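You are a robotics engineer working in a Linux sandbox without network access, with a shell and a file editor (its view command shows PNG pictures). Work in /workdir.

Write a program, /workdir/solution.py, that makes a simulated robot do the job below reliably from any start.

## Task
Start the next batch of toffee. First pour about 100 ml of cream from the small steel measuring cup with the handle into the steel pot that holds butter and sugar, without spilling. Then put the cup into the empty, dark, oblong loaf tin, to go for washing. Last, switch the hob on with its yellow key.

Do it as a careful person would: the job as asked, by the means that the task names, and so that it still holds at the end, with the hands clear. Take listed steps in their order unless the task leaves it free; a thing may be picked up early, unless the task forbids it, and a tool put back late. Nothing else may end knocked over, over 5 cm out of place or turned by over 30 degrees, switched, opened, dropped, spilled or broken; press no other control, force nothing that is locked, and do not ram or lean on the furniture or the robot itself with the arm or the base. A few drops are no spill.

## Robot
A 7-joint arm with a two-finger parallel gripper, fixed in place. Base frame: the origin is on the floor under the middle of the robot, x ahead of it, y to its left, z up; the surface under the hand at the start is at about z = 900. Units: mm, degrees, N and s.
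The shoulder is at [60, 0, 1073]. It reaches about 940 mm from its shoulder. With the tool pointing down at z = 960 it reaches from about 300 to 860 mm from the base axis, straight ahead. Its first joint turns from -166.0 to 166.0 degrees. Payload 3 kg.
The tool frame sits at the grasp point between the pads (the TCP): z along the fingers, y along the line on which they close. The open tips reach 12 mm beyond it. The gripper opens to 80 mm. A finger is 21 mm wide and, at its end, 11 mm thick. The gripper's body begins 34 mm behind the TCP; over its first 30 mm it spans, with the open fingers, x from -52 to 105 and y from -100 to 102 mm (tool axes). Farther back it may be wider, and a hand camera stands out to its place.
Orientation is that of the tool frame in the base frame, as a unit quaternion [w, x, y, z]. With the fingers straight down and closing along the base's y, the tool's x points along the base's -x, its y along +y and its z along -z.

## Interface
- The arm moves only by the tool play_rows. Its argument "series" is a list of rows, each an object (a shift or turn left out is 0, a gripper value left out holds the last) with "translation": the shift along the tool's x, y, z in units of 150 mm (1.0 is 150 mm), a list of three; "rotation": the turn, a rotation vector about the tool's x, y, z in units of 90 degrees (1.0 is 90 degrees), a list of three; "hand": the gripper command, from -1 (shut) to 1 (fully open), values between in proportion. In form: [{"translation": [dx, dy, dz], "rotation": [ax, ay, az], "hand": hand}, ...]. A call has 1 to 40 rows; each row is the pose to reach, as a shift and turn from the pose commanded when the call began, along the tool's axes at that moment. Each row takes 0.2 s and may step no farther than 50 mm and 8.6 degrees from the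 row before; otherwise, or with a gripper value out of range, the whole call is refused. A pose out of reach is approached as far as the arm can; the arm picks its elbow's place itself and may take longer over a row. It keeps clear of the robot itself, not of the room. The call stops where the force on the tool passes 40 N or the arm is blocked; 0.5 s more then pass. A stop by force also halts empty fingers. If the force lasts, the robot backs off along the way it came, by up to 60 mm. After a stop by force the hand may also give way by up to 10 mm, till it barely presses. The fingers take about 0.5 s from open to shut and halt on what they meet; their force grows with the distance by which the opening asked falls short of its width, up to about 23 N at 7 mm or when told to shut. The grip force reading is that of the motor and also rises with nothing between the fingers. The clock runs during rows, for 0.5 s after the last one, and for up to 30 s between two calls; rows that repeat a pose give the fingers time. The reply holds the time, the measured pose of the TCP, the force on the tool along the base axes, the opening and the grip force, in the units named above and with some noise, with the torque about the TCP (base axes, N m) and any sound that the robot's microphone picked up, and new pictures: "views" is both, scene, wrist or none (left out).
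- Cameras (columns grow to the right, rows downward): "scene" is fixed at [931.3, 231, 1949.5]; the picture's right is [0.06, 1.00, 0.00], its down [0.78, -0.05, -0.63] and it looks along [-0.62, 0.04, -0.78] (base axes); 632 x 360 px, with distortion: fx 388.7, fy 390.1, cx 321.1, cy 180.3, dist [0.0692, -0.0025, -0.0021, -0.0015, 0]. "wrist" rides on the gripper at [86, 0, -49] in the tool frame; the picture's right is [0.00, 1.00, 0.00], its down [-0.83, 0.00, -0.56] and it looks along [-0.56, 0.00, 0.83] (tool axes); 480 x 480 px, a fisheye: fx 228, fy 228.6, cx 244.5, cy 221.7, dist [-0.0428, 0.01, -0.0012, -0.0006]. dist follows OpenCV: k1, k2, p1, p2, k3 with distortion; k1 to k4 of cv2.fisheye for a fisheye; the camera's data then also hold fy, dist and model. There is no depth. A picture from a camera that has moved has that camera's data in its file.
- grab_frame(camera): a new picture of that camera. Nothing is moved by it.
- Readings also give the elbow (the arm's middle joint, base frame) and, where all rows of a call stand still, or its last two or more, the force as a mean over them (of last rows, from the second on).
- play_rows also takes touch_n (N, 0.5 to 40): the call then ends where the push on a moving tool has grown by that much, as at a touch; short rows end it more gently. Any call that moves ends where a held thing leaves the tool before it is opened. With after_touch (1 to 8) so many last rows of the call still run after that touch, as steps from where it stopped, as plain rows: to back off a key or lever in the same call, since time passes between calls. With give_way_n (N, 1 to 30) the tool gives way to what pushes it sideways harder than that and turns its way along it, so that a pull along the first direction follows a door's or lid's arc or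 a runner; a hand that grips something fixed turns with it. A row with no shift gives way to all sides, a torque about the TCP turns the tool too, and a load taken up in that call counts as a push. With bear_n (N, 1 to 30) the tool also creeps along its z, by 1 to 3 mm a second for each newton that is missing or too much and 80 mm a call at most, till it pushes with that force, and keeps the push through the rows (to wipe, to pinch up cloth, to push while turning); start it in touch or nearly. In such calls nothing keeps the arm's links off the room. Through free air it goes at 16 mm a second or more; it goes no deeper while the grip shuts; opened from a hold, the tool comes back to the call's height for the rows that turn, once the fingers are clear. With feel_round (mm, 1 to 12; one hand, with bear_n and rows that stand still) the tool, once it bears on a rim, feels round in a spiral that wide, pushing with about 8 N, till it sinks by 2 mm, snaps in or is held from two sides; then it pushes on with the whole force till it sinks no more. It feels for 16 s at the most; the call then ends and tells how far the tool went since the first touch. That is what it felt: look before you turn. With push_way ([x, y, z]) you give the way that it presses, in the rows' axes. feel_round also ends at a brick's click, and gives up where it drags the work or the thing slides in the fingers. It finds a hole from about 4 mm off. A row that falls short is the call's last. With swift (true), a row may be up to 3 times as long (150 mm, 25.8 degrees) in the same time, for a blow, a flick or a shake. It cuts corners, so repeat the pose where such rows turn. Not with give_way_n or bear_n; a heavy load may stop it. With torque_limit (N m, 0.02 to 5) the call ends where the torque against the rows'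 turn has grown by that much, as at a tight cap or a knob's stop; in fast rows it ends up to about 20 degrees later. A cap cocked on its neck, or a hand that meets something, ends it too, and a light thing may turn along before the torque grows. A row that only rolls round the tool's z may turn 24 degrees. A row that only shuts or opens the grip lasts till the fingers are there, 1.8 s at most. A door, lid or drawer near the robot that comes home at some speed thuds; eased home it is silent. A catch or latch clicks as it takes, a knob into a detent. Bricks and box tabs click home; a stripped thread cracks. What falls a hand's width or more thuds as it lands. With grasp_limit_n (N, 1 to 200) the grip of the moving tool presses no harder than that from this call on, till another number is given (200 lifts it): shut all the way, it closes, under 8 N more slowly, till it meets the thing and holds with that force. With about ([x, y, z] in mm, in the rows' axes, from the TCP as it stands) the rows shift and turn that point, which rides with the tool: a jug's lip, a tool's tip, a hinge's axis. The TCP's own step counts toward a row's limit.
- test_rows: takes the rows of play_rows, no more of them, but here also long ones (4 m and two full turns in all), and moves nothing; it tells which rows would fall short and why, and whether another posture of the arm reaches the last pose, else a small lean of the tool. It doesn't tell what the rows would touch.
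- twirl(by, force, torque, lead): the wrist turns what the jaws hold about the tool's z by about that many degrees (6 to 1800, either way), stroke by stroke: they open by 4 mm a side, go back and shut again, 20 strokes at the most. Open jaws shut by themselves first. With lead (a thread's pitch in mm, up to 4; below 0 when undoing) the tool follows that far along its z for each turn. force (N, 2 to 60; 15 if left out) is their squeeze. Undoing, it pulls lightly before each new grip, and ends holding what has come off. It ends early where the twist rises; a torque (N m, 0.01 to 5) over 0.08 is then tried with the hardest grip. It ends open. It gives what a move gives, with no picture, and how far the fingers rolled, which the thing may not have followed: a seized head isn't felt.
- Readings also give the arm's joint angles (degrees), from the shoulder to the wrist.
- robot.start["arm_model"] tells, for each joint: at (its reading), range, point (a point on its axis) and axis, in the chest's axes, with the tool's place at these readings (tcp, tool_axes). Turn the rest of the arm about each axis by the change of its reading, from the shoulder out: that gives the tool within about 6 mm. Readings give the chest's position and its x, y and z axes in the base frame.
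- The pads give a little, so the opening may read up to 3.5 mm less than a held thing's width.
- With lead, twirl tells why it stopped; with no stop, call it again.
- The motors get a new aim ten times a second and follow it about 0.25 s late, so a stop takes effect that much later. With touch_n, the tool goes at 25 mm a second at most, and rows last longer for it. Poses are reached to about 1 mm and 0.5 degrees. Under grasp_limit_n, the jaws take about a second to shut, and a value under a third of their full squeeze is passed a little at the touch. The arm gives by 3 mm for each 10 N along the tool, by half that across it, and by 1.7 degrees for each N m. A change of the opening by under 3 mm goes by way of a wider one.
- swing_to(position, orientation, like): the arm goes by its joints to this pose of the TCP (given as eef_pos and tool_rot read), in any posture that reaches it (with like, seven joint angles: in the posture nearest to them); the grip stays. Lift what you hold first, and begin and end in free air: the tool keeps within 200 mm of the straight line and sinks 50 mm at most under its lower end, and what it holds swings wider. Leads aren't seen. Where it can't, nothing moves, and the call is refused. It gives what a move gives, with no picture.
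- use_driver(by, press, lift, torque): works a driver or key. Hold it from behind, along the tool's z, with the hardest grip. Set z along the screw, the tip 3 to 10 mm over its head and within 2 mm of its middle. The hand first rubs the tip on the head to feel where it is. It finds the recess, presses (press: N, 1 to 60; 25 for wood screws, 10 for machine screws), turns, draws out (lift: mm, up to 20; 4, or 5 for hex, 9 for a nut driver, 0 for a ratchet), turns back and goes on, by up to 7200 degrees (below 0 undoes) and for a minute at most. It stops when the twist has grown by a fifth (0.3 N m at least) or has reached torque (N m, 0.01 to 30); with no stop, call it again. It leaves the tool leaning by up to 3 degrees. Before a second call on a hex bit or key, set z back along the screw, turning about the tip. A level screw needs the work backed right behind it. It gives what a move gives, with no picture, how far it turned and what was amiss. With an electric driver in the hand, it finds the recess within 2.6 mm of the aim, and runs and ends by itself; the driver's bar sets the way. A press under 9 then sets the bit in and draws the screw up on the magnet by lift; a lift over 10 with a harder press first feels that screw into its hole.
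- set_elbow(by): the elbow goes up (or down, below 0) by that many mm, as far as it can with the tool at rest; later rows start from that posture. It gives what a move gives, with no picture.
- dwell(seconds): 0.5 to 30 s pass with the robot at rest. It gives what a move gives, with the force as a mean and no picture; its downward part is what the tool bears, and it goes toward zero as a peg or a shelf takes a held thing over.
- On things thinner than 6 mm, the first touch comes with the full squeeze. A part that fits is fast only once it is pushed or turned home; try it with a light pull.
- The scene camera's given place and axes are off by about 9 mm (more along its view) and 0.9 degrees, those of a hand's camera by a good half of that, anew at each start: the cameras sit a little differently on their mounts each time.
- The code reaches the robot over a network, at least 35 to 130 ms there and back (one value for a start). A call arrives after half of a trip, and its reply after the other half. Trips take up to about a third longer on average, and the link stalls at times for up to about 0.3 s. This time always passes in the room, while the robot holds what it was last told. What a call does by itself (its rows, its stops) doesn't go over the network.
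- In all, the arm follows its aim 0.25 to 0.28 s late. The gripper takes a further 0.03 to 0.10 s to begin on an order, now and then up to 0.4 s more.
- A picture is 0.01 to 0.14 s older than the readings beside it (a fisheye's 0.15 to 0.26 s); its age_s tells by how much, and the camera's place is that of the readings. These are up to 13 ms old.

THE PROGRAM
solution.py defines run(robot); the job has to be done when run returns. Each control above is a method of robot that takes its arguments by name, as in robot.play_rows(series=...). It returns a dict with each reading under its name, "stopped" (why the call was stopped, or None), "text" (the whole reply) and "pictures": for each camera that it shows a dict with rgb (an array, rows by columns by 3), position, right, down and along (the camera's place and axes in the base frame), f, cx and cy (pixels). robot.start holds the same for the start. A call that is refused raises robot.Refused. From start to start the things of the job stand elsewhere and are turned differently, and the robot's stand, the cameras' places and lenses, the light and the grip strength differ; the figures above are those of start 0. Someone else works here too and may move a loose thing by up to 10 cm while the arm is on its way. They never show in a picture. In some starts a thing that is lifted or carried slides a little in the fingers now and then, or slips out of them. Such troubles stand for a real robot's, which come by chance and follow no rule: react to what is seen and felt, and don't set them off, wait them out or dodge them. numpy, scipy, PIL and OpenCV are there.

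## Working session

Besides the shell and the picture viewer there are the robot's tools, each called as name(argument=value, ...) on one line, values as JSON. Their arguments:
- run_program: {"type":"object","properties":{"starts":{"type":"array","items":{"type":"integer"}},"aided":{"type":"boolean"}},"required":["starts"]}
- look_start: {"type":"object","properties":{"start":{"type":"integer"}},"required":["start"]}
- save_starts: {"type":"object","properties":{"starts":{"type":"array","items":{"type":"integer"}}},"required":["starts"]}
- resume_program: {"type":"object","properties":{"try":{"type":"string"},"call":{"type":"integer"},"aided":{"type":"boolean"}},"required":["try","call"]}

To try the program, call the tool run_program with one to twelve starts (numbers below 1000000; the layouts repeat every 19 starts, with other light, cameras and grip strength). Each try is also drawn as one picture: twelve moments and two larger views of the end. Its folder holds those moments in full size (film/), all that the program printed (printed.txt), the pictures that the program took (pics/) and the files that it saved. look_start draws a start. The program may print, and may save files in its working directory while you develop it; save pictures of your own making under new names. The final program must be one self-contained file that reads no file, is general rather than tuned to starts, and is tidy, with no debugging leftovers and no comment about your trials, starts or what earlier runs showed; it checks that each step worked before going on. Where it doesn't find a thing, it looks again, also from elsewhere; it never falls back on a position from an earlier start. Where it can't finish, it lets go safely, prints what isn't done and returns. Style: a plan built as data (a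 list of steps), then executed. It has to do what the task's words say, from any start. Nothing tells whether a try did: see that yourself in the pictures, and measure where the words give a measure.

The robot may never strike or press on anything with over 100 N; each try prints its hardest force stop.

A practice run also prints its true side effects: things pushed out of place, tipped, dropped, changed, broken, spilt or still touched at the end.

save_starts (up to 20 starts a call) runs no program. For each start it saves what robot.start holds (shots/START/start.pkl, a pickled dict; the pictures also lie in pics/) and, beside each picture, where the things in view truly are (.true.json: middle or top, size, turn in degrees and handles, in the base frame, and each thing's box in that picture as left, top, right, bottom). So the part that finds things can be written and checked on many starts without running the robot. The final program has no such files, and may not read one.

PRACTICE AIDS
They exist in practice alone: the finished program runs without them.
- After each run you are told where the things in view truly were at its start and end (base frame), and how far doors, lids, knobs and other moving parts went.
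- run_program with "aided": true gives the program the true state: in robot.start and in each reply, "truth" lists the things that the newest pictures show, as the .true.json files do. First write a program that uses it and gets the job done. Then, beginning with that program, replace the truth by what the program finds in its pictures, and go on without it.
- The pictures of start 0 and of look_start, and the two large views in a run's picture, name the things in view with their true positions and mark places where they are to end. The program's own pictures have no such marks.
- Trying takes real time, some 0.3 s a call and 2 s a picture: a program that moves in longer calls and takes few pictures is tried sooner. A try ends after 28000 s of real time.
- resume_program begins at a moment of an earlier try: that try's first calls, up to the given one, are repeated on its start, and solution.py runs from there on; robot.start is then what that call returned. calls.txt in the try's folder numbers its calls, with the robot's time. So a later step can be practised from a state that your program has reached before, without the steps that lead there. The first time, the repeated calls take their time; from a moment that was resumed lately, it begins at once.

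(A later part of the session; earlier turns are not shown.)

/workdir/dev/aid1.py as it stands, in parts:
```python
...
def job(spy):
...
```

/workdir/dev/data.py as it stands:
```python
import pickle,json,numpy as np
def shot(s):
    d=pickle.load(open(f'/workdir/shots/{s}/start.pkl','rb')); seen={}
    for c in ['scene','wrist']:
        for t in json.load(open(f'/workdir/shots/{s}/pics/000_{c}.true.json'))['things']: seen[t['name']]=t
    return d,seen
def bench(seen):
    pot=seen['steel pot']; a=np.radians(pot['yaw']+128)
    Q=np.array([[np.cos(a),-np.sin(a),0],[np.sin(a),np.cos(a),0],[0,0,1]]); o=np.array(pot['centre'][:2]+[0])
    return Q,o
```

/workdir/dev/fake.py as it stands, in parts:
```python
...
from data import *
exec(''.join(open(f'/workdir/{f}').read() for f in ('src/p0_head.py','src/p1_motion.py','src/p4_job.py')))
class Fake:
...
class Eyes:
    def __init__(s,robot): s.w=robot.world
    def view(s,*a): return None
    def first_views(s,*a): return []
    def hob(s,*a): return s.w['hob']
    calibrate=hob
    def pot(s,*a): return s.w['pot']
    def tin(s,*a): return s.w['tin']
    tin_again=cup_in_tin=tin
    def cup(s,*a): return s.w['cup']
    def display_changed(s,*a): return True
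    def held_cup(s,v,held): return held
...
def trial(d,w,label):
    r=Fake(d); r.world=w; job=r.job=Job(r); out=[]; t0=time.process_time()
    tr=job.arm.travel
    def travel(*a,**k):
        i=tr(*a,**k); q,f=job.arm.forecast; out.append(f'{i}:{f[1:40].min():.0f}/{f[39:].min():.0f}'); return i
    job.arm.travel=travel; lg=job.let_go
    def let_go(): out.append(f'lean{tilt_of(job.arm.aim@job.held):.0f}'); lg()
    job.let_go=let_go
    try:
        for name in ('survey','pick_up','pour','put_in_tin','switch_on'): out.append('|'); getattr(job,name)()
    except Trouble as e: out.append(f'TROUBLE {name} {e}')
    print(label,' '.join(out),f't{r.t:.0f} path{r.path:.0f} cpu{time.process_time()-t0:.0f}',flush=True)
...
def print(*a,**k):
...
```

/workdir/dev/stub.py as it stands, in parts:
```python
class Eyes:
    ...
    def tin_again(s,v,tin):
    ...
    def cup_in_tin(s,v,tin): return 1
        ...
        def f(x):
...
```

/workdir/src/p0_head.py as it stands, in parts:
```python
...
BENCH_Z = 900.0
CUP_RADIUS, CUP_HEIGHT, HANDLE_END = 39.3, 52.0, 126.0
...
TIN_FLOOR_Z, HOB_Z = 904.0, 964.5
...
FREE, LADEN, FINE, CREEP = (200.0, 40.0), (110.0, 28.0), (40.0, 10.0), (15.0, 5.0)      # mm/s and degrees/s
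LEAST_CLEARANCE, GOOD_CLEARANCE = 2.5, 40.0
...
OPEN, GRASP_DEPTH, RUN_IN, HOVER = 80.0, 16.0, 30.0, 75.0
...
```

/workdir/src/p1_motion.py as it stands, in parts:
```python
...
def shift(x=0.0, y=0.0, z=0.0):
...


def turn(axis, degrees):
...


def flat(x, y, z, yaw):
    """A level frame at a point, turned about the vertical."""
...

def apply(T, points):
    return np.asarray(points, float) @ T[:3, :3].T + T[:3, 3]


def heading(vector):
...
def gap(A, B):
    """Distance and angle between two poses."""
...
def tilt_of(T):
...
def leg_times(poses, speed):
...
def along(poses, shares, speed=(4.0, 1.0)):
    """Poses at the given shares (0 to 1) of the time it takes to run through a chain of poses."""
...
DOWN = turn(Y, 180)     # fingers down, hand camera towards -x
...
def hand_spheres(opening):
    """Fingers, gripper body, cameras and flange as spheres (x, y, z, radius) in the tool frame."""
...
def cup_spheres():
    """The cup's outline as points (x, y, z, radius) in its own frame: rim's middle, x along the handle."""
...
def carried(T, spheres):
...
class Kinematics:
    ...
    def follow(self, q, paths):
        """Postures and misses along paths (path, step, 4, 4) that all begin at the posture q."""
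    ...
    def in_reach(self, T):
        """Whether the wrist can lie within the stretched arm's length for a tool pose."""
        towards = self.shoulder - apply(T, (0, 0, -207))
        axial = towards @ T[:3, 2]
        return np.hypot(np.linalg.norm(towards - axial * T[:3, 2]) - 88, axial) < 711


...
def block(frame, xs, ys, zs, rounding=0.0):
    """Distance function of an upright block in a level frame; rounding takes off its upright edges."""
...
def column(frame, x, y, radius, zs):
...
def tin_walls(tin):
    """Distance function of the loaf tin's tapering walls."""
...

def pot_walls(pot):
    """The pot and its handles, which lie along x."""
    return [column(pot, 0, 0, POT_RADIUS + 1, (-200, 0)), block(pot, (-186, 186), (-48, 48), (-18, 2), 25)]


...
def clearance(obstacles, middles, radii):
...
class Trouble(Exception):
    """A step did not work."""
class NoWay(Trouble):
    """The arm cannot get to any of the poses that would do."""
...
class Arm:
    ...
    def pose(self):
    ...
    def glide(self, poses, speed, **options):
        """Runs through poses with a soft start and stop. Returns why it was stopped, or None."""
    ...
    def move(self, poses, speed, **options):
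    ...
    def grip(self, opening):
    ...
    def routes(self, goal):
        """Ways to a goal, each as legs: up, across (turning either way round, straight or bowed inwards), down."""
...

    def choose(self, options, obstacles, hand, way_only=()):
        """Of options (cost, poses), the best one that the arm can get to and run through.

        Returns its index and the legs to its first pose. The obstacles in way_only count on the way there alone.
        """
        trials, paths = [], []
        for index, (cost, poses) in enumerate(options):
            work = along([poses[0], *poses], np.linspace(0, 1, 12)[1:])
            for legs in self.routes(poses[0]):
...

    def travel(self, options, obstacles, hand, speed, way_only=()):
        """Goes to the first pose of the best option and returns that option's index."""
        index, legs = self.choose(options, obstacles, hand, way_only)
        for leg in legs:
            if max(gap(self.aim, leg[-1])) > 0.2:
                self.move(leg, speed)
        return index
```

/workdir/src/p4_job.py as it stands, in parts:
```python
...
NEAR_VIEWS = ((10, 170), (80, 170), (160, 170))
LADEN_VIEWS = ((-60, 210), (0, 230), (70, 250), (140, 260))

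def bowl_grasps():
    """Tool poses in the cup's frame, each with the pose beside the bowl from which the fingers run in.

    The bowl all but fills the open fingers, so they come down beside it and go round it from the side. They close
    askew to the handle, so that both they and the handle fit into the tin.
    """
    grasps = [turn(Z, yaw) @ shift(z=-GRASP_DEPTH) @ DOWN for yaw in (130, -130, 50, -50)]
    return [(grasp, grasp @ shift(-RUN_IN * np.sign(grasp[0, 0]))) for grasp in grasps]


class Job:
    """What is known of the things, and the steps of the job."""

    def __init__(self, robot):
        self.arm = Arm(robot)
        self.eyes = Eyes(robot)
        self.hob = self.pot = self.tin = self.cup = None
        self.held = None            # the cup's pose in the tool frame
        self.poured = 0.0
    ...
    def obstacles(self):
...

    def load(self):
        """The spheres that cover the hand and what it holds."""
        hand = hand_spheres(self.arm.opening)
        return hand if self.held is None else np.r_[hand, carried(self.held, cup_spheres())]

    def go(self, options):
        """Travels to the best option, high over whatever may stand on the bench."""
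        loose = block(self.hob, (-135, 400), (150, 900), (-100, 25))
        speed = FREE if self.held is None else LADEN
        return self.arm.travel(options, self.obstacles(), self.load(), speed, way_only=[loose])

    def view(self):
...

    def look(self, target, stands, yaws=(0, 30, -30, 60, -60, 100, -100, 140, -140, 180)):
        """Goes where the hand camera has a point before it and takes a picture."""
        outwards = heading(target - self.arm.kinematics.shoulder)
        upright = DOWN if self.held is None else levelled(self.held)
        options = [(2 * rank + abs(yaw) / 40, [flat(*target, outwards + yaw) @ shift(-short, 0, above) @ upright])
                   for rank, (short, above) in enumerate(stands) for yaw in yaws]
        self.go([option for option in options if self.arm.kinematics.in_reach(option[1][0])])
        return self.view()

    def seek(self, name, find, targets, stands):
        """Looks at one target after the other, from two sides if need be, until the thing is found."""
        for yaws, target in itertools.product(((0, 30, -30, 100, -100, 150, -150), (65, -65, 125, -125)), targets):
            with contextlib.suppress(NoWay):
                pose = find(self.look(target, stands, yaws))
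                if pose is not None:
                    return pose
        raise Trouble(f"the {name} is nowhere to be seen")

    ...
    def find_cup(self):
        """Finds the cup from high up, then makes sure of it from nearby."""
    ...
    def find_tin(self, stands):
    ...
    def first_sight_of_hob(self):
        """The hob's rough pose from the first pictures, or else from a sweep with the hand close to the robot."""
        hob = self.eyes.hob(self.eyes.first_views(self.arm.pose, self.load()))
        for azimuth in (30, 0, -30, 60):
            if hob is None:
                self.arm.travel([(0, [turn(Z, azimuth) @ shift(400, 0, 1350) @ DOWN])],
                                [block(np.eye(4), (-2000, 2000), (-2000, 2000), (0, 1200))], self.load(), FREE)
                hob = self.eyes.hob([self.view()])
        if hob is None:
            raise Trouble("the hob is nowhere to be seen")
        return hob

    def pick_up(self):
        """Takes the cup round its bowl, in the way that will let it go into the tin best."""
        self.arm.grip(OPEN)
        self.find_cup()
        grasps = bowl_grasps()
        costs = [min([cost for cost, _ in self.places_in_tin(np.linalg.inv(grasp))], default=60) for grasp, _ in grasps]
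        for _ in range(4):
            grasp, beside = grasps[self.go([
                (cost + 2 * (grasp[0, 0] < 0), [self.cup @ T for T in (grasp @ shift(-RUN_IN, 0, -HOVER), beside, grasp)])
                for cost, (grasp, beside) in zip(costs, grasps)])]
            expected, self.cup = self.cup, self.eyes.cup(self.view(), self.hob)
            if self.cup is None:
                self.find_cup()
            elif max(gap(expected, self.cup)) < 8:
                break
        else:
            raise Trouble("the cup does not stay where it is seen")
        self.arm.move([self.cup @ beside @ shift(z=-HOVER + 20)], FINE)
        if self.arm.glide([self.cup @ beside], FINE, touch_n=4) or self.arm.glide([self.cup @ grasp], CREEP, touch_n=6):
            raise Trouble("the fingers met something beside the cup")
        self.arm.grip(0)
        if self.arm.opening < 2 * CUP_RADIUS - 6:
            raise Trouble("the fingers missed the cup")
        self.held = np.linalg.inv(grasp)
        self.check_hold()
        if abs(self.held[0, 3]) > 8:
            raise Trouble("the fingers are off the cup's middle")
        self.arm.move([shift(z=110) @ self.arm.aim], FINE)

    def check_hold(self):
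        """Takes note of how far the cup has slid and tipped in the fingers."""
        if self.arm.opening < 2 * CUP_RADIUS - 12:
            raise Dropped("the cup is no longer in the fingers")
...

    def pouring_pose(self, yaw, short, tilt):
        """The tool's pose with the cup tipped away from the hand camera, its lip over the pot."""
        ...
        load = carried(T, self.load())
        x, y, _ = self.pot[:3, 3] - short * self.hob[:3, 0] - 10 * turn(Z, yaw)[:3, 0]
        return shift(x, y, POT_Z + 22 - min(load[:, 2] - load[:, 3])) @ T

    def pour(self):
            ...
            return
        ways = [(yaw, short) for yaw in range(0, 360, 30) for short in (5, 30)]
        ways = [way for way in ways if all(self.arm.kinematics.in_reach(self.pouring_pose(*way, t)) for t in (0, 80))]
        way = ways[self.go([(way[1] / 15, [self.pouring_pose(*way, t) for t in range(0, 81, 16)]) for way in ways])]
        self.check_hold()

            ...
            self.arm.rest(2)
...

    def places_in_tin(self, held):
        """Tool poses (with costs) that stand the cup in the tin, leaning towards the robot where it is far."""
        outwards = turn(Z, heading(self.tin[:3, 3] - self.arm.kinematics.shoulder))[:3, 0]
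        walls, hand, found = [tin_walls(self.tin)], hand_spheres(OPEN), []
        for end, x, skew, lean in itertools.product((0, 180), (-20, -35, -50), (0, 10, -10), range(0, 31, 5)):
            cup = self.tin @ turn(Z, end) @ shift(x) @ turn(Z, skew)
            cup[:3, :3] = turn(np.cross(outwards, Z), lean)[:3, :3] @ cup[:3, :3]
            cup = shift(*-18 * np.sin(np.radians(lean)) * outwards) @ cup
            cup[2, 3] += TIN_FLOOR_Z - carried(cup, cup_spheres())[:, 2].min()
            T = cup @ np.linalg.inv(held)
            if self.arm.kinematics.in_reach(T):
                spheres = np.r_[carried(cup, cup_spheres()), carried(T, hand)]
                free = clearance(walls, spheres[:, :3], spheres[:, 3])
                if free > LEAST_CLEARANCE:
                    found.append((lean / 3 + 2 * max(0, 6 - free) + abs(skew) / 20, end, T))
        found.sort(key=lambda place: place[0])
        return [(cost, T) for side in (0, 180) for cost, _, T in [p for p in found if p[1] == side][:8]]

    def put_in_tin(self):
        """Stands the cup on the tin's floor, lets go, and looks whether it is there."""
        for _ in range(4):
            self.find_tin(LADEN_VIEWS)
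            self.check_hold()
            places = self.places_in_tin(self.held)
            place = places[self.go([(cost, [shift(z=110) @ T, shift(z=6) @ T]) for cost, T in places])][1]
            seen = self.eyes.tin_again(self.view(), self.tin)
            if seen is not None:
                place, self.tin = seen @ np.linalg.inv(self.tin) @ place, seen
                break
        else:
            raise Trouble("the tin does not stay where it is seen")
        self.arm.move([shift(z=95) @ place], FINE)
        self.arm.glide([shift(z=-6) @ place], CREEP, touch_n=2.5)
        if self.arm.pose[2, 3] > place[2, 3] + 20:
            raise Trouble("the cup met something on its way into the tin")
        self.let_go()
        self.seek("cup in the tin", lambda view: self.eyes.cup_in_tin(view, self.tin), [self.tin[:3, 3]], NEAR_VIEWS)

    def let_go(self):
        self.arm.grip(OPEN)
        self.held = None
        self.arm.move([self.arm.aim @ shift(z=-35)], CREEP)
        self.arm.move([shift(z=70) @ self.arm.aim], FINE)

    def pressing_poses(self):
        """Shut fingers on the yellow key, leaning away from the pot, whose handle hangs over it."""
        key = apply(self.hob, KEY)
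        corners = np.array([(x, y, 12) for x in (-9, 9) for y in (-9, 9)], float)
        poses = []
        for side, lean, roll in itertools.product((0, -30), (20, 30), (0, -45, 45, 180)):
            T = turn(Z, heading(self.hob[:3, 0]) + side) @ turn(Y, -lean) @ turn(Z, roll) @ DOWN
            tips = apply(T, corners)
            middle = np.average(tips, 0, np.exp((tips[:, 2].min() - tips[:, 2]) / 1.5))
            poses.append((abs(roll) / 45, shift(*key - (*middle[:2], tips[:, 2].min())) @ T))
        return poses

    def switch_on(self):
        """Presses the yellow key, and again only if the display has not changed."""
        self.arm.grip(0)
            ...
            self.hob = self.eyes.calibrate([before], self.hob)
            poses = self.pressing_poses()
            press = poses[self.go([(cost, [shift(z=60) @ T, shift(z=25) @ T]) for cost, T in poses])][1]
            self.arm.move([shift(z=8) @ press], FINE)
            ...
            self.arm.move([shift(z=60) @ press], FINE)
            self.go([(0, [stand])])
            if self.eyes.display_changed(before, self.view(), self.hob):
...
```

```bash
cd /workdir; python3 - <<'E'
s=open('src/p1_motion.py').read()
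a=s.index('    def choose(self'); b=s.index('    def travel(self')
s=s[:a]+'''    def rate(self, options, obstacles, hand, way_only):
        """Of options (cost, poses, label), the cheapest that the arm can get to and run through: cost, label, legs."""
        trials, paths = [], []
        for cost, poses, label in options:
            work = along([poses[0], *poses], np.linspace(0, 1, 12)[1:])
            for legs in self.routes(poses[0]):
                chain = [self.aim] + [pose for leg in legs for pose in leg]
                trials.append((cost + leg_times(chain, (100, 30)).sum(), label, legs))
                paths.append(np.concatenate([along(chain, np.linspace(0, 1, 40)), work]))
        q, miss = self.kinematics.follow(self.joints, np.array(paths))
        slack = np.minimum(q - self.kinematics.low, self.kinematics.high - q).min(2)
        strain = (3 * np.clip(1 - slack / 12, 0, 1).mean(1) + 6 * np.clip(1 - slack[:, 39:] / 12, 0, 1).max(1)
                  + abs(q[:, 39:, 2]).max(1) / 20 + np.clip(abs(np.diff(q, axis=1)).max((1, 2)) - 15, 0, None) / 2)
        costs = np.array([trial[0] for trial in trials]) + strain
        best = (np.inf, None, None)
        for k in np.argsort(costs):
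            if costs[k] < best[0] and miss[k].max() < 2.5:
                middles, radii = self.kinematics.spheres(q[k], hand)
                free = clearance(obstacles, middles, radii)
                free[:40] = np.minimum(free[:40], clearance([way_only], middles[:40], radii))
                tight = np.clip(1 - free / GOOD_CLEARANCE, 0, None) ** 2
                cost = costs[k] + 3 * tight[1:39].sum() + 25 * tight[39:].max()
                if free[1:].min() > min(LEAST_CLEARANCE, free[0] - 1) and cost < best[0]:
                    best = (cost, *trials[k][1:], (q[k], free))
        return best

    def travel(self, options, obstacles, hand, speed, way_only):
        """Goes to the first pose of the best of options (cost, poses, label) and returns its label.

        The obstacle way_only counts on the way to that pose alone.
        """
        options = sorted((option for option in options if all(map(self.kinematics.in_reach, option[1]))),
                         key=lambda option: option[0])
        best = (np.inf, None, None)
        for first in range(0, len(options), 8):
            if options[first][0] + 15 < best[0]:
                rated = self.rate(options[first:first + 8], obstacles, hand, way_only)
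                best = min(best, rated, key=lambda choice: choice[0])
        if best[2] is None:
            raise NoWay("the arm finds no clear way")
        self.forecast = best[3]
        for leg in best[2]:
            if max(gap(self.aim, leg[-1])) > 0.2:
                self.move(leg, speed)
        return best[1]
'''
s=s.replace('''def pot_walls(pot):''','''def cup_body():
    """The bowl, a little slimmer than it is, and the handle, in the cup's frame."""
    return [column(np.eye(4), 0, 0, CUP_RADIUS - 4, (-CUP_HEIGHT, 0)),
            block(np.eye(4), (0, HANDLE_END), (-10, 10), (-4, 0))]


def pot_walls(pot):''')
open('src/p1_motion.py','w').write(s)

s=open('src/p4_job.py').read()
a=s.index('def bowl_grasps'); b=s.index('class Job')
s=s[:a]+'''def bowl_grasps():
    """Ways to take the cup, as a cost and three tool poses in its frame: above, beside and round the bowl.

    The bowl all but fills the open fingers, so they come down beside it and then run in from the side.
    """
    hand, found = hand_spheres(OPEN), []
    for yaw, pitch, side in itertools.product((130, -130, 155, -155, 180, 50, -50, 25, -25, 0), (0, 13, -13), (1, -1)):
        level = turn(Z, yaw) @ shift(z=-GRASP_DEPTH) @ DOWN
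        poses = [level @ shift(x, 0, z) @ turn(Y, pitch) for x, z in ((-RUN_IN, -HOVER), (-side * RUN_IN, 0), (0, 0))]
        spheres = np.concatenate([carried(T, hand) for T in along([shift(z=40) @ poses[1], *poses[1:]], SHARES)])
        if clearance(cup_body(), spheres[:, :3], spheres[:, 3]) > 4:
            found.append((abs(pitch) / 4 + (1 - side), poses))
    return found


'''+s[b:]
s=s.replace("way_only=[loose])","loose)")
s=s.replace('''        options = [(2 * rank + abs(yaw) / 40, [flat(*target, outwards + yaw) @ shift(-short, 0, above) @ upright])
                   for rank, (short, above) in enumerate(stands) for yaw in yaws]
        self.go([option for option in options if self.arm.kinematics.in_reach(option[1][0])])
''','''        self.go([(2 * rank + abs(yaw) / 40, [flat(*target, outwards + yaw) @ shift(-short, 0, above) @ upright], None)
                 for rank, (short, above) in enumerate(stands) for yaw in yaws])
''')
s=s.replace('''                self.arm.travel([(0, [turn(Z, azimuth) @ shift(400, 0, 1350) @ DOWN])],
                                [block(np.eye(4), (-2000, 2000), (-2000, 2000), (0, 1200))], self.load(), FREE)
''','''                self.arm.move([turn(Z, azimuth) @ shift(400, 0, 1350) @ DOWN], FREE)
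''')
a=s.index("        grasps = bowl_grasps()"); b=s.index("    def check_hold")
s=s[:a]+'''        grasps = []
        for cost, poses in bowl_grasps():
            places = self.places_in_tin(np.linalg.inv(poses[-1]))
            grasps.append((cost + min([place[0] for place in places], default=REGRIP_COST), poses))
        for _ in range(4):
            _, beside, grasp = self.go([(cost, self.cup @ poses, poses) for cost, poses in grasps])
            expected, self.cup = self.cup, self.eyes.cup(self.view(), self.hob)
            if self.cup is None:
                self.find_cup()
            elif max(gap(expected, self.cup)) < 8:
                break
        else:
            raise Trouble("the cup does not stay where it is seen")
        self.arm.move([shift(z=HOVER) @ self.cup @ beside, shift(z=40) @ self.cup @ beside], FINE)
        if self.arm.glide([self.cup @ beside], FINE, touch_n=3) or self.arm.glide([self.cup @ grasp], CREEP, touch_n=6):
            raise Trouble("the fingers met something beside the cup")
        self.arm.grip(0)
        self.held = np.linalg.inv(grasp)
        self.check_hold()
        if abs((grasp @ self.held)[:2, 3]).max() > 8:
            raise Trouble("the fingers are off the cup's middle")
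        self.arm.move([shift(z=110) @ self.arm.aim], FINE)

'''+s[b:]
s=s.replace('''        x, y, _ = self.pot[:3, 3] - short * self.hob[:3, 0] - 10 * turn(Z, yaw)[:3, 0]
''','''        x, y, _ = self.pot[:3, 3] - short * self.outwards(self.pot) - 10 * turn(Z, yaw)[:3, 0]
''')
s=s.replace('''        ways = [(yaw, short) for yaw in range(0, 360, 30) for short in (5, 30)]
        ways = [way for way in ways if all(self.arm.kinematics.in_reach(self.pouring_pose(*way, t)) for t in (0, 80))]
        way = ways[self.go([(way[1] / 15, [self.pouring_pose(*way, t) for t in range(0, 81, 16)]) for way in ways])]
''','''        if self.held is None:
            self.pick_up()
        way = self.go([(short / 10, [self.pouring_pose(yaw, short, t) for t in range(0, 81, 16)], (yaw, short))
                       for yaw in range(0, 360, 30) for short in (5, 30, 50)])
''')
s=s.replace('''    def load(self):''','''    def outwards(self, thing):
        """The level direction from the shoulder to a thing."""
        return turn(Z, heading(thing[:3, 3] - self.arm.kinematics.shoulder))[:3, 0]

    def load(self):''')
s=s.replace('''        outwards = turn(Z, heading(self.tin[:3, 3] - self.arm.kinematics.shoulder))[:3, 0]
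        walls, hand, found = [tin_walls(self.tin)], hand_spheres(OPEN), []
''','''        outwards, walls, hand, found = self.outwards(self.tin), [tin_walls(self.tin)], hand_spheres(OPEN), []
''')
s=s.replace('''found.append((lean / 3 + 2 * max(0, 6 - free) + abs(skew) / 20, end, T))
        found.sort(key=lambda place: place[0])
        return [(cost, T) for side in (0, 180) for cost, _, T in [p for p in found if p[1] == side][:8]]
''','''found.append((lean / 2 + 2 * max(0, 6 - free) + abs(skew) / 20, T))
        return found
''')
a=s.index("    def put_in_tin"); b=s.index("    def pressing_poses")
s=s[:a]+'''    def put_in_tin(self):
        """Stands the cup on the tin's floor, lets go, and looks whether it is there."""
        if self.held is None and self.cup_is_in_tin():
            return
        for _ in range(4):
            if self.held is None:
                self.pick_up()
            self.find_tin(LADEN_VIEWS)
            self.check_hold()
            try:
                place = self.go([(cost, [shift(z=110) @ T, shift(z=6) @ T], T)
                                 for cost, T in self.places_in_tin(self.held)])
            except NoWay:
                self.set_aside()
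                continue
            seen = self.eyes.tin_again(self.view(), self.tin)
            if seen is not None:
                place, self.tin = seen @ np.linalg.inv(self.tin) @ place, seen
                break
        else:
            raise Trouble("the cup cannot be brought over the tin")
        self.set_down(place)
        if not self.cup_is_in_tin():
            raise Trouble("the cup is not seen in the tin")

    def cup_is_in_tin(self):
        return any(self.eyes.cup_in_tin(self.look(self.tin[:3, 3], NEAR_VIEWS, yaws), self.tin)
                   for yaws in (STRAIGHT_ON, FROM_ASIDE))

    def set_aside(self):
        """Stands the cup on a roomy spot of the bench, where it can be taken in another way."""
        options = []
        for x, y in itertools.product((-40, 20, 80), range(200, 601, 50)):
            spot = apply(self.hob, (x, y, BENCH_Z + CUP_HEIGHT - HOB_Z))
            room = clearance(self.obstacles()[1:], spot[None], 0)
            for yaw in range(0, 360, 60) if room > 70 else ():
                T = flat(*spot, yaw) @ np.linalg.inv(self.held)
                options.append((max(0, 140 - room) / 3, [shift(z=110) @ T, T], T))
        self.set_down(self.go(options))

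    def set_down(self, place):
        """Lowers the cup until it touches, opens the fingers and draws them off it."""
        self.arm.move([shift(z=95) @ place], FINE)
        self.arm.glide([shift(z=-6) @ place], CREEP, touch_n=2.5)
        if self.arm.pose[2, 3] > place[2, 3] + 20:
            raise Trouble("the cup met something on its way down")
        self.let_go()

    def let_go(self):
        self.arm.grip(OPEN)
        self.held = None
        self.arm.move([self.arm.aim @ shift(z=-35)], CREEP)
        self.arm.move([shift(z=70) @ self.arm.aim], FINE)

'''+s[b:]
s=s.replace("press = poses[self.go([(cost, [shift(z=60) @ T, shift(z=25) @ T]) for cost, T in poses])][1]","press = self.go([(cost, [shift(z=60) @ T, shift(z=25) @ T], T) for cost, T in self.pressing_poses()])").replace("            poses = self.pressing_poses()\n","").replace("self.go([(0, [stand])])","self.go([(0, [stand], None)])")
s=s.replace("def look(self, target, stands, yaws=(0, 30, -30, 60, -60, 100, -100, 140, -140, 180)):","def look(self, target, stands, yaws):").replace("((0, 30, -30, 100, -100, 150, -150), (65, -65, 125, -125))","(STRAIGHT_ON, FROM_ASIDE)")
s=s.replace('''

def bowl_grasps''','''STRAIGHT_ON, FROM_ASIDE = (0, 30, -30, 100, -100, 150, -150), (65, -65, 125, -125)      # turns of the hand
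SHARES = np.linspace(0, 1, 12)
REGRIP_COST = 30


def bowl_grasps''',1)
open('src/p4_job.py','w').write(s)
s=open('dev/fake.py').read()
s=s.replace("out.append(f'{i}:{f[1:40].min():.0f}/{f[39:].min():.0f}'); return i","out.append(f'{f[1:40].min():.0f}/{f[39:].min():.0f}'+(f'[a{heading(np.linalg.inv(i[2])[:3,0]):.0f},p{tilt_of(i[2]@DOWN):.0f}]' if isinstance(i,list) else str(i) if isinstance(i,tuple) else '')); return i")
s=s.replace("def let_go(): out.append(f'lean{tilt_of(job.arm.aim@job.held):.0f}'); lg()","def let_go(): out.append(f'lean{tilt_of(job.arm.aim@job.held):.0f}'); c=job.arm.aim@job.held; w['cup']=flat(*c[:2,3],952,heading(c[:3,0])); lg()")
s=s.replace("tin_again=cup_in_tin=tin","tin_again=tin\n    def cup_in_tin(s,*a): return True")
open('dev/fake.py','w').write(s)
E
cat > dev/fakeall.sh <<'E'
#!/bin/bash
cd /workdir; export OMP_NUM_THREADS=1 OPENBLAS_NUM_THREADS=1; (python3 dev/fake.py 0 1 2 3 4 5 6 7 8 9 > /tmp/a.txt 2>&1 & python3 dev/fake.py 10 11 12 13 14 15 16 17 18 > /tmp/b.txt 2>&1; wait); cat /tmp/a.txt /tmp/b.txt | sed 's/^\([0-9]*\) |[^|]*|/\1/'
E
chmod +x dev/fakeall.sh; dev/fakeall.sh
```

```text
0 64/64 TROUBLE pick_up the arm finds no clear way t23 path0 cpu4
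1 120/120 TROUBLE pick_up the arm finds no clear way t23 path0 cpu4
2 66/66 TROUBLE pick_up the arm finds no clear way t24 path0 cpu4
3 120/120 TROUBLE pick_up the arm finds no clear way t22 path0 cpu4
4 120/120 TROUBLE pick_up the arm finds no clear way t22 path0 cpu4
5 120/120 TROUBLE pick_up the arm finds no clear way t25 path0 cpu4
6 120/120 TROUBLE pick_up the arm finds no clear way t22 path0 cpu4
7 80/80 TROUBLE pick_up the arm finds no clear way t22 path0 cpu4
8 79/79 TROUBLE pick_up the arm finds no clear way t22 path0 cpu4
9 120/120 TROUBLE pick_up the arm finds no clear way t23 path0 cpu3
10 120/120 TROUBLE pick_up the arm finds no clear way t22 path0 cpu4
11 85/85 TROUBLE pick_up the arm finds no clear way t22 path0 cpu4
12 120/120 TROUBLE pick_up the arm finds no clear way t23 path0 cpu4
13 90/90 TROUBLE pick_up the arm finds no clear way t21 path0 cpu4
14 101/101 TROUBLE pick_up the arm finds no clear way t23 path0 cpu4
15 52/52 TROUBLE pick_up the arm finds no clear way t23 path0 cpu4
16 120/120 TROUBLE pick_up the arm finds no clear way t22 path0 cpu4
17 54/54 TROUBLE pick_up the arm finds no clear way t22 path0 cpu4
18 120/120 TROUBLE pick_up the arm finds no clear way t22 path0 cpu3
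```

```bash
cd /workdir; sed -i 's/CUP_RADIUS - 4, (-CUP_HEIGHT, 0))/CUP_RADIUS - 5, (-CUP_HEIGHT, 0))/' src/p1_motion.py; python3 - <<'E'
import sys; sys.path.insert(0,'/workdir/dev')
from fake import *
for c,p in bowl_grasps():
    H=np.linalg.inv(p[2]); print(f'{c}:a{heading(H[:3,0]):.0f},p{np.degrees(np.arcsin(H[0,2])):.0f},s{(H@p[1])[0,3]:.0f}',end='  ')
E
echo; dev/fakeall.sh
```

```text
0.0:a-50,p-0,s-30  3.25:a-51,p13,s-29  3.25:a-51,p-13,s-29  0.0:a50,p-0,s-30  3.25:a51,p13,s-29  3.25:a51,p-13,s-29  0.0:a-25,p-0,s-30  2.0:a-25,p-0,s30  3.25:a-26,p13,s-29  5.25:a-26,p13,s29  3.25:a-26,p-13,s-29  5.25:a-26,p-13,s29  0.0:a25,p-0,s-30  2.0:a25,p-0,s30  3.25:a26,p13,s-29  5.25:a26,p13,s29  3.25:a26,p-13,s-29  5.25:a26,p-13,s29  0.0:a-0,p-0,s-30  2.0:a-0,p-0,s30  3.25:a-0,p13,s-29  5.25:a-0,p13,s29  2.0:a-130,p-0,s30  5.25:a-129,p13,s29  5.25:a-129,p-13,s29  2.0:a130,p-0,s30  5.25:a129,p13,s29  5.25:a129,p-13,s29  0.0:a-155,p-0,s-30  2.0:a-155,p-0,s30  3.25:a-154,p13,s-29  5.25:a-154,p13,s29  3.25:a-154,p-13,s-29  5.25:a-154,p-13,s29  0.0:a155,p-0,s-30  2.0:a155,p-0,s30  3.25:a154,p13,s-29  5.25:a154,p13,s29  3.25:a154,p-13,s-29  5.25:a154,p-13,s29  0.0:a180,p-0,s-30  2.0:a180,p-0,s30  3.25:a180,p13,s-29  5.25:a180,p13,s29  3.25:a180,p-13,s-29  5.25:a180,p-13,s29  
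0 64/64 9/6[a50,p0] | 20/20(120, 30) | 39/154 24/10 lean0 40/138 | 103/103 15/15 19/103 t212 path1698 cpu30
1 120/120 9/9[a-50,p0] | 20/20(120, 30) | 35/100 24/7 lean15 44/80 | 76/104 15/15 21/104 t217 path1859 cpu25
2 66/66 9/9[a50,p0] | 20/20(120, 30) | 39/118 24/10 lean0 40/70 | 71/103 15/15 19/103 t214 path1832 cpu30
3 120/120 9/9[a50,p0] | 20/20(90, 30) | 23/53 24/8 lean5 37/74 | 80/103 15/15 20/103 t216 path1889 cpu19
4 120/120 9/9[a-50,p0] | 20/20(120, 30) | 35/100 TROUBLE put_in_tin the arm finds no clear way t159 path1392 cpu44
5 120/120 9/9[a-155,p0] | 20/20(270, 50) | 30/76 TROUBLE put_in_tin the arm finds no clear way t162 path1349 cpu47
6 120/120 9/3[a-51,p13] | 20/20(330, 30) | 36/154 25/8 lean10 45/138 | 93/105 15/15 20/105 t216 path1828 cpu31
7 80/80 9/9[a50,p0] | 20/20(120, 30) | 38/154 24/10 lean0 40/138 | 102/103 15/15 20/103 t207 path1609 cpu22
8 79/79 9/9[a-129,p13] | 20/18(120, 30) | 40/194 24/6 lean25 48/139 | 102/103 15/15 20/103 t219 path2166 cpu22
9 120/120 9/9[a50,p0] | 20/20(270, 30) | 23/204 24/9 lean5 42/138 | 102/103 15/15 20/103 t207 path1626 cpu21
10 120/120 9/9[a50,p0] | 20/20(270, 30) | 22/84 24/10 lean0 40/79 | 29/93 15/15 18/93 t212 path1731 cpu29
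11 85/85 9/6[a129,p13] | 20/20(120, 30) | 34/154 TROUBLE put_in_tin the arm finds no clear way t159 path1414 cpu37
12 120/120 9/9[a50,p0] | 17/18(240, 50) | 19/154 24/10 lean0 40/138 | 56/72 15/15 19/72 t211 path1635 cpu25
13 90/90 9/9[a50,p0] | 20/20(120, 30) | 36/122 24/8 lean0 40/57 | 52/103 15/15 20/103 t212 path1817 cpu30
14 101/101 9/9[a-50,p0] | 20/20(120, 30) | 35/93 24/10 lean0 40/82 | 84/103 15/15 20/103 t213 path1527 cpu30
15 52/52 9/9[a-50,p0] | 20/20(120, 30) | 37/109 24/10 lean0 40/138 | 101/103 15/15 20/103 t209 path1520 cpu26
16 120/120 9/9[a-0,p0] | 20/20(120, 30) | 35/98 TROUBLE put_in_tin the arm finds no clear way t157 path1316 cpu47
17 54/54 9/9[a-50,p0] | 9/20(120, 30) | 39/194 24/10 lean0 40/138 | 106/106 15/15 21/106 t207 path1743 cpu22
18 120/120 9/9[a-50,p0] | 20/20(120, 30) | 39/154 24/10 lean0 40/138 | 103/103 15/15 19/103 t211 path1699 cpu26
```

```bash
cd /workdir; python3 - <<'E'
s=open('src/p1_motion.py').read()
s=s.replace("cost = costs[k] + 3 * tight[1:39].sum() + 25 * tight[39:].max()","cost = costs[k] + 3 * tight[1:39].sum() + 25 * tight[40:].max() + 3 * max(0, 6 - free[1:].min()) ** 2")
s=s.replace("axial) < 711","axial) < 714")
open('src/p1_motion.py','w').write(s)
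s=open('src/p4_job.py').read()
a=s.index("    def places_in_tin"); b=s.index("    def cup_is_in_tin")
s=s[:a]+'''    def places_in_tin(self, held):
        """Ways to stand the cup in the tin, as a cost and two tool poses: above the tin and in it.

        Where the tin is far, the hand leans towards the robot and may have to let go a little above the floor.
        """
        outwards, walls, found = self.outwards(self.tin), [tin_walls(self.tin)], []
        axis, grasp, shape = np.cross(outwards, Z), np.linalg.inv(held), cup_spheres()
        load = np.r_[shape, carried(grasp, hand_spheres(OPEN))]
        for end, x, skew in itertools.product((0, 180), (-25, -50), (0, 12, -12)):
            level = self.tin @ turn(Z, end) @ shift(x) @ turn(Z, skew)
            for lean, drop in itertools.product(range(0, 31, 5), (0, 7, 14)):
                cup = shift(*-18 * np.sin(np.radians(lean)) * outwards) @ leaned(level, axis, lean)
                cup[2, 3] += TIN_FLOOR_Z + drop - carried(cup, shape)[:, 2].min()
                poses = [shift(z=110) @ leaned(cup, axis, lean / 3) @ grasp, cup @ grasp]
                if self.arm.kinematics.in_reach(poses[1]) and self.arm.kinematics.in_reach(poses[0]):
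                    spheres = carried(cup, load)
                    free = clearance(walls, spheres[:, :3], spheres[:, 3])
                    if free > LEAST_CLEARANCE:
                        found.append((lean / 2.5 + drop / 2 + 2 * max(0, 5 - free) + abs(skew) / 20, poses))
                        if not drop and free > 4:
                            break
        return found

    def put_in_tin(self):
        """Stands the cup on the tin's floor, lets go, and looks whether it is there."""
        if self.held is None and self.cup_is_in_tin():
            return
        for _ in range(4):
            if self.held is None:
                self.pick_up()
            self.find_tin(LADEN_VIEWS)
            self.check_hold()
            try:
                above, place = self.go([(cost, [above, shift(z=4) @ place], (above, place))
                                        for cost, (above, place) in self.places_in_tin(self.held)])
            except NoWay:
                self.set_aside()
                continue
            seen = self.eyes.tin_again(self.view(), self.tin)
            if seen is not None:
                correction, self.tin = seen @ np.linalg.inv(self.tin), seen
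                break
        else:
            raise Trouble("the cup cannot be brought over the tin")
        self.set_down(correction @ above, correction @ place)
        if not self.cup_is_in_tin():
            raise Trouble("the cup is not seen in the tin")

'''+s[b:]
a=s.index("                options.append((max(0, 140"); b=s.index("    def pressing_poses")
s=s[:a]+'''                options.append((max(0, 140 - room) / 3, [shift(z=110) @ T, shift(z=6) @ T], (shift(z=110) @ T, T)))
        self.set_down(*self.go(options))

    def set_down(self, above, place):
        """Lowers the cup until it touches, opens the fingers and draws them off it."""
        self.arm.move([above], FINE)
        self.arm.glide([place, shift(z=-3) @ place], (20, 5), touch_n=2.5)
        if self.arm.pose[2, 3] > place[2, 3] + 20:
            raise Trouble("the cup met something on its way down")
        self.arm.grip(OPEN)
        self.held = None
        self.arm.move([self.arm.aim @ shift(z=-32)], CREEP)
        self.arm.move([above], FINE)

'''+s[b:]
open('src/p4_job.py','w').write(s)
s=open('src/p1_motion.py').read()
s=s.replace('''def apply(T''','''def leaned(T, axis, degrees):
    """A pose turned on the spot about an axis of the base frame."""
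    return shift(*T[:3, 3]) @ turn(axis, degrees) @ shift(*-T[:3, 3]) @ T


def apply(T''')
open('src/p1_motion.py','w').write(s)
s=open('dev/fake.py').read()
s=s.replace("lg=job.let_go","lg=job.set_down").replace("job.let_go=let_go","job.set_down=let_go")
s=s.replace("def let_go(): out.append(f'lean{tilt_of(job.arm.aim@job.held):.0f}'); c=job.arm.aim@job.held; w['cup']=flat(*c[:2,3],952,heading(c[:3,0])); lg()","def let_go(a,p): c=p@job.held; out.append(f'lean{tilt_of(c):.0f},drop{carried(c,cup_spheres())[:,2].min()-904:.0f}'); w['cup']=flat(*c[:2,3],952,heading(c[:3,0])); lg(a,p)")
s=s.replace("str(i) if isinstance(i,tuple)","str(i) if isinstance(i,tuple) and np.isscalar(i[0])").replace("f[39:]","f[40:]")
open('dev/fake.py','w').write(s)
E
dev/fakeall.sh
```

```text
0 64/64 9/12[a129,p13] | 20/20(120, 30) | 34/174 31/9 lean0,drop7 57/160 | 103/103 15/15 19/103 t207 path1625 cpu31
1 120/203 9/24[a-50,p0] | 20/20(120, 30) | 35/100 30/9 lean10,drop7 60/80 | 76/104 15/15 21/104 t214 path1855 cpu28
2 66/66 9/10[a50,p0] | 20/20(120, 30) | 39/118 31/11 lean0,drop7 59/67 | 55/103 15/15 19/103 t213 path1819 cpu33
3 120/147 9/24[a50,p0] | 20/20(90, 30) | 23/53 31/10 lean5,drop7 37/74 | 80/103 15/15 20/103 t214 path1882 cpu25
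4 120/210 9/24[a-50,p0] | 20/20(120, 30) | 35/100 30/7 lean20,drop7 51/93 | 87/104 15/15 20/104 t215 path1896 cpu25
5 120/157 9/5[a-50,p0] | 20/20(150, 50) | 33/217 30/8 lean15,drop7 62/135 | 91/91 15/15 20/91 t213 path1740 cpu24
6 120/150 9/17[a25,p0] | 20/20(120, 30) | 39/174 38/7 lean0,drop14 64/158 | 105/105 15/15 20/105 t209 path1741 cpu27
7 80/80 9/19[a50,p0] | 20/20(120, 30) | 38/174 31/11 lean0,drop7 58/159 | 102/103 15/15 20/103 t205 path1600 cpu22
8 79/79 9/22[a-129,p13] | 20/18(120, 30) | 40/214 38/10 lean0,drop14 63/159 | 102/103 15/15 20/103 t207 path1896 cpu19
9 120/161 9/24[a50,p0] | 20/20(270, 30) | 23/224 24/8 lean5,drop0 53/158 | 102/103 15/15 20/103 t205 path1626 cpu18
10 120/153 9/22[a50,p0] | 20/20(270, 30) | 22/84 31/11 lean0,drop7 58/79 | 29/93 15/15 18/93 t209 path1719 cpu27
11 85/85 9/19[a26,p13] | 20/20(330, 30) | 35/153 38/8 lean5,drop14 64/134 | 85/105 15/15 20/105 t205 path1753 cpu29
12 120/198 9/24[a50,p0] | 17/19(240, 50) | 19/174 31/11 lean0,drop7 58/158 | 56/72 15/15 19/72 t209 path1627 cpu29
13 90/90 9/18[a50,p0] | 20/20(120, 30) | 36/122 30/10 lean10,drop7 57/99 | 93/103 15/15 20/103 t199 path1630 cpu31
14 101/101 9/10[a-50,p0] | 20/20(120, 30) | 35/93 31/11 lean0,drop7 58/82 | 84/103 15/15 20/103 t211 path1520 cpu29
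15 52/52 9/24[a130,p0] | 20/20(120, 30) | 37/109 31/11 lean0,drop7 58/152 | 101/103 15/15 20/103 t210 path1552 cpu24
16 120/168 9/24[a50,p0] | 20/20(120, 30) | 35/98 38/6 lean30,drop14 76/93 | 83/105 15/15 20/105 t215 path1844 cpu18
17 54/54 9/24[a-50,p0] | 9/20(120, 30) | 39/214 31/11 lean0,drop7 58/158 | 106/106 15/15 21/106 t205 path1733 cpu17
18 120/137 9/24[a-50,p0] | 20/20(120, 30) | 39/174 31/11 lean0,drop7 58/161 | 103/103 15/15 19/103 t209 path1685 cpu20
```

```bash
cd /workdir; sed -i 's|lean / 2.5 + drop / 2 + 2|lean / 2.5 + drop + 2|' src/p4_job.py; cat src/p0_head.py src/p1_motion.py src/p4_job.py dev/spy0.py dev/stub.py > solution.py
```

```text
(no output)
```

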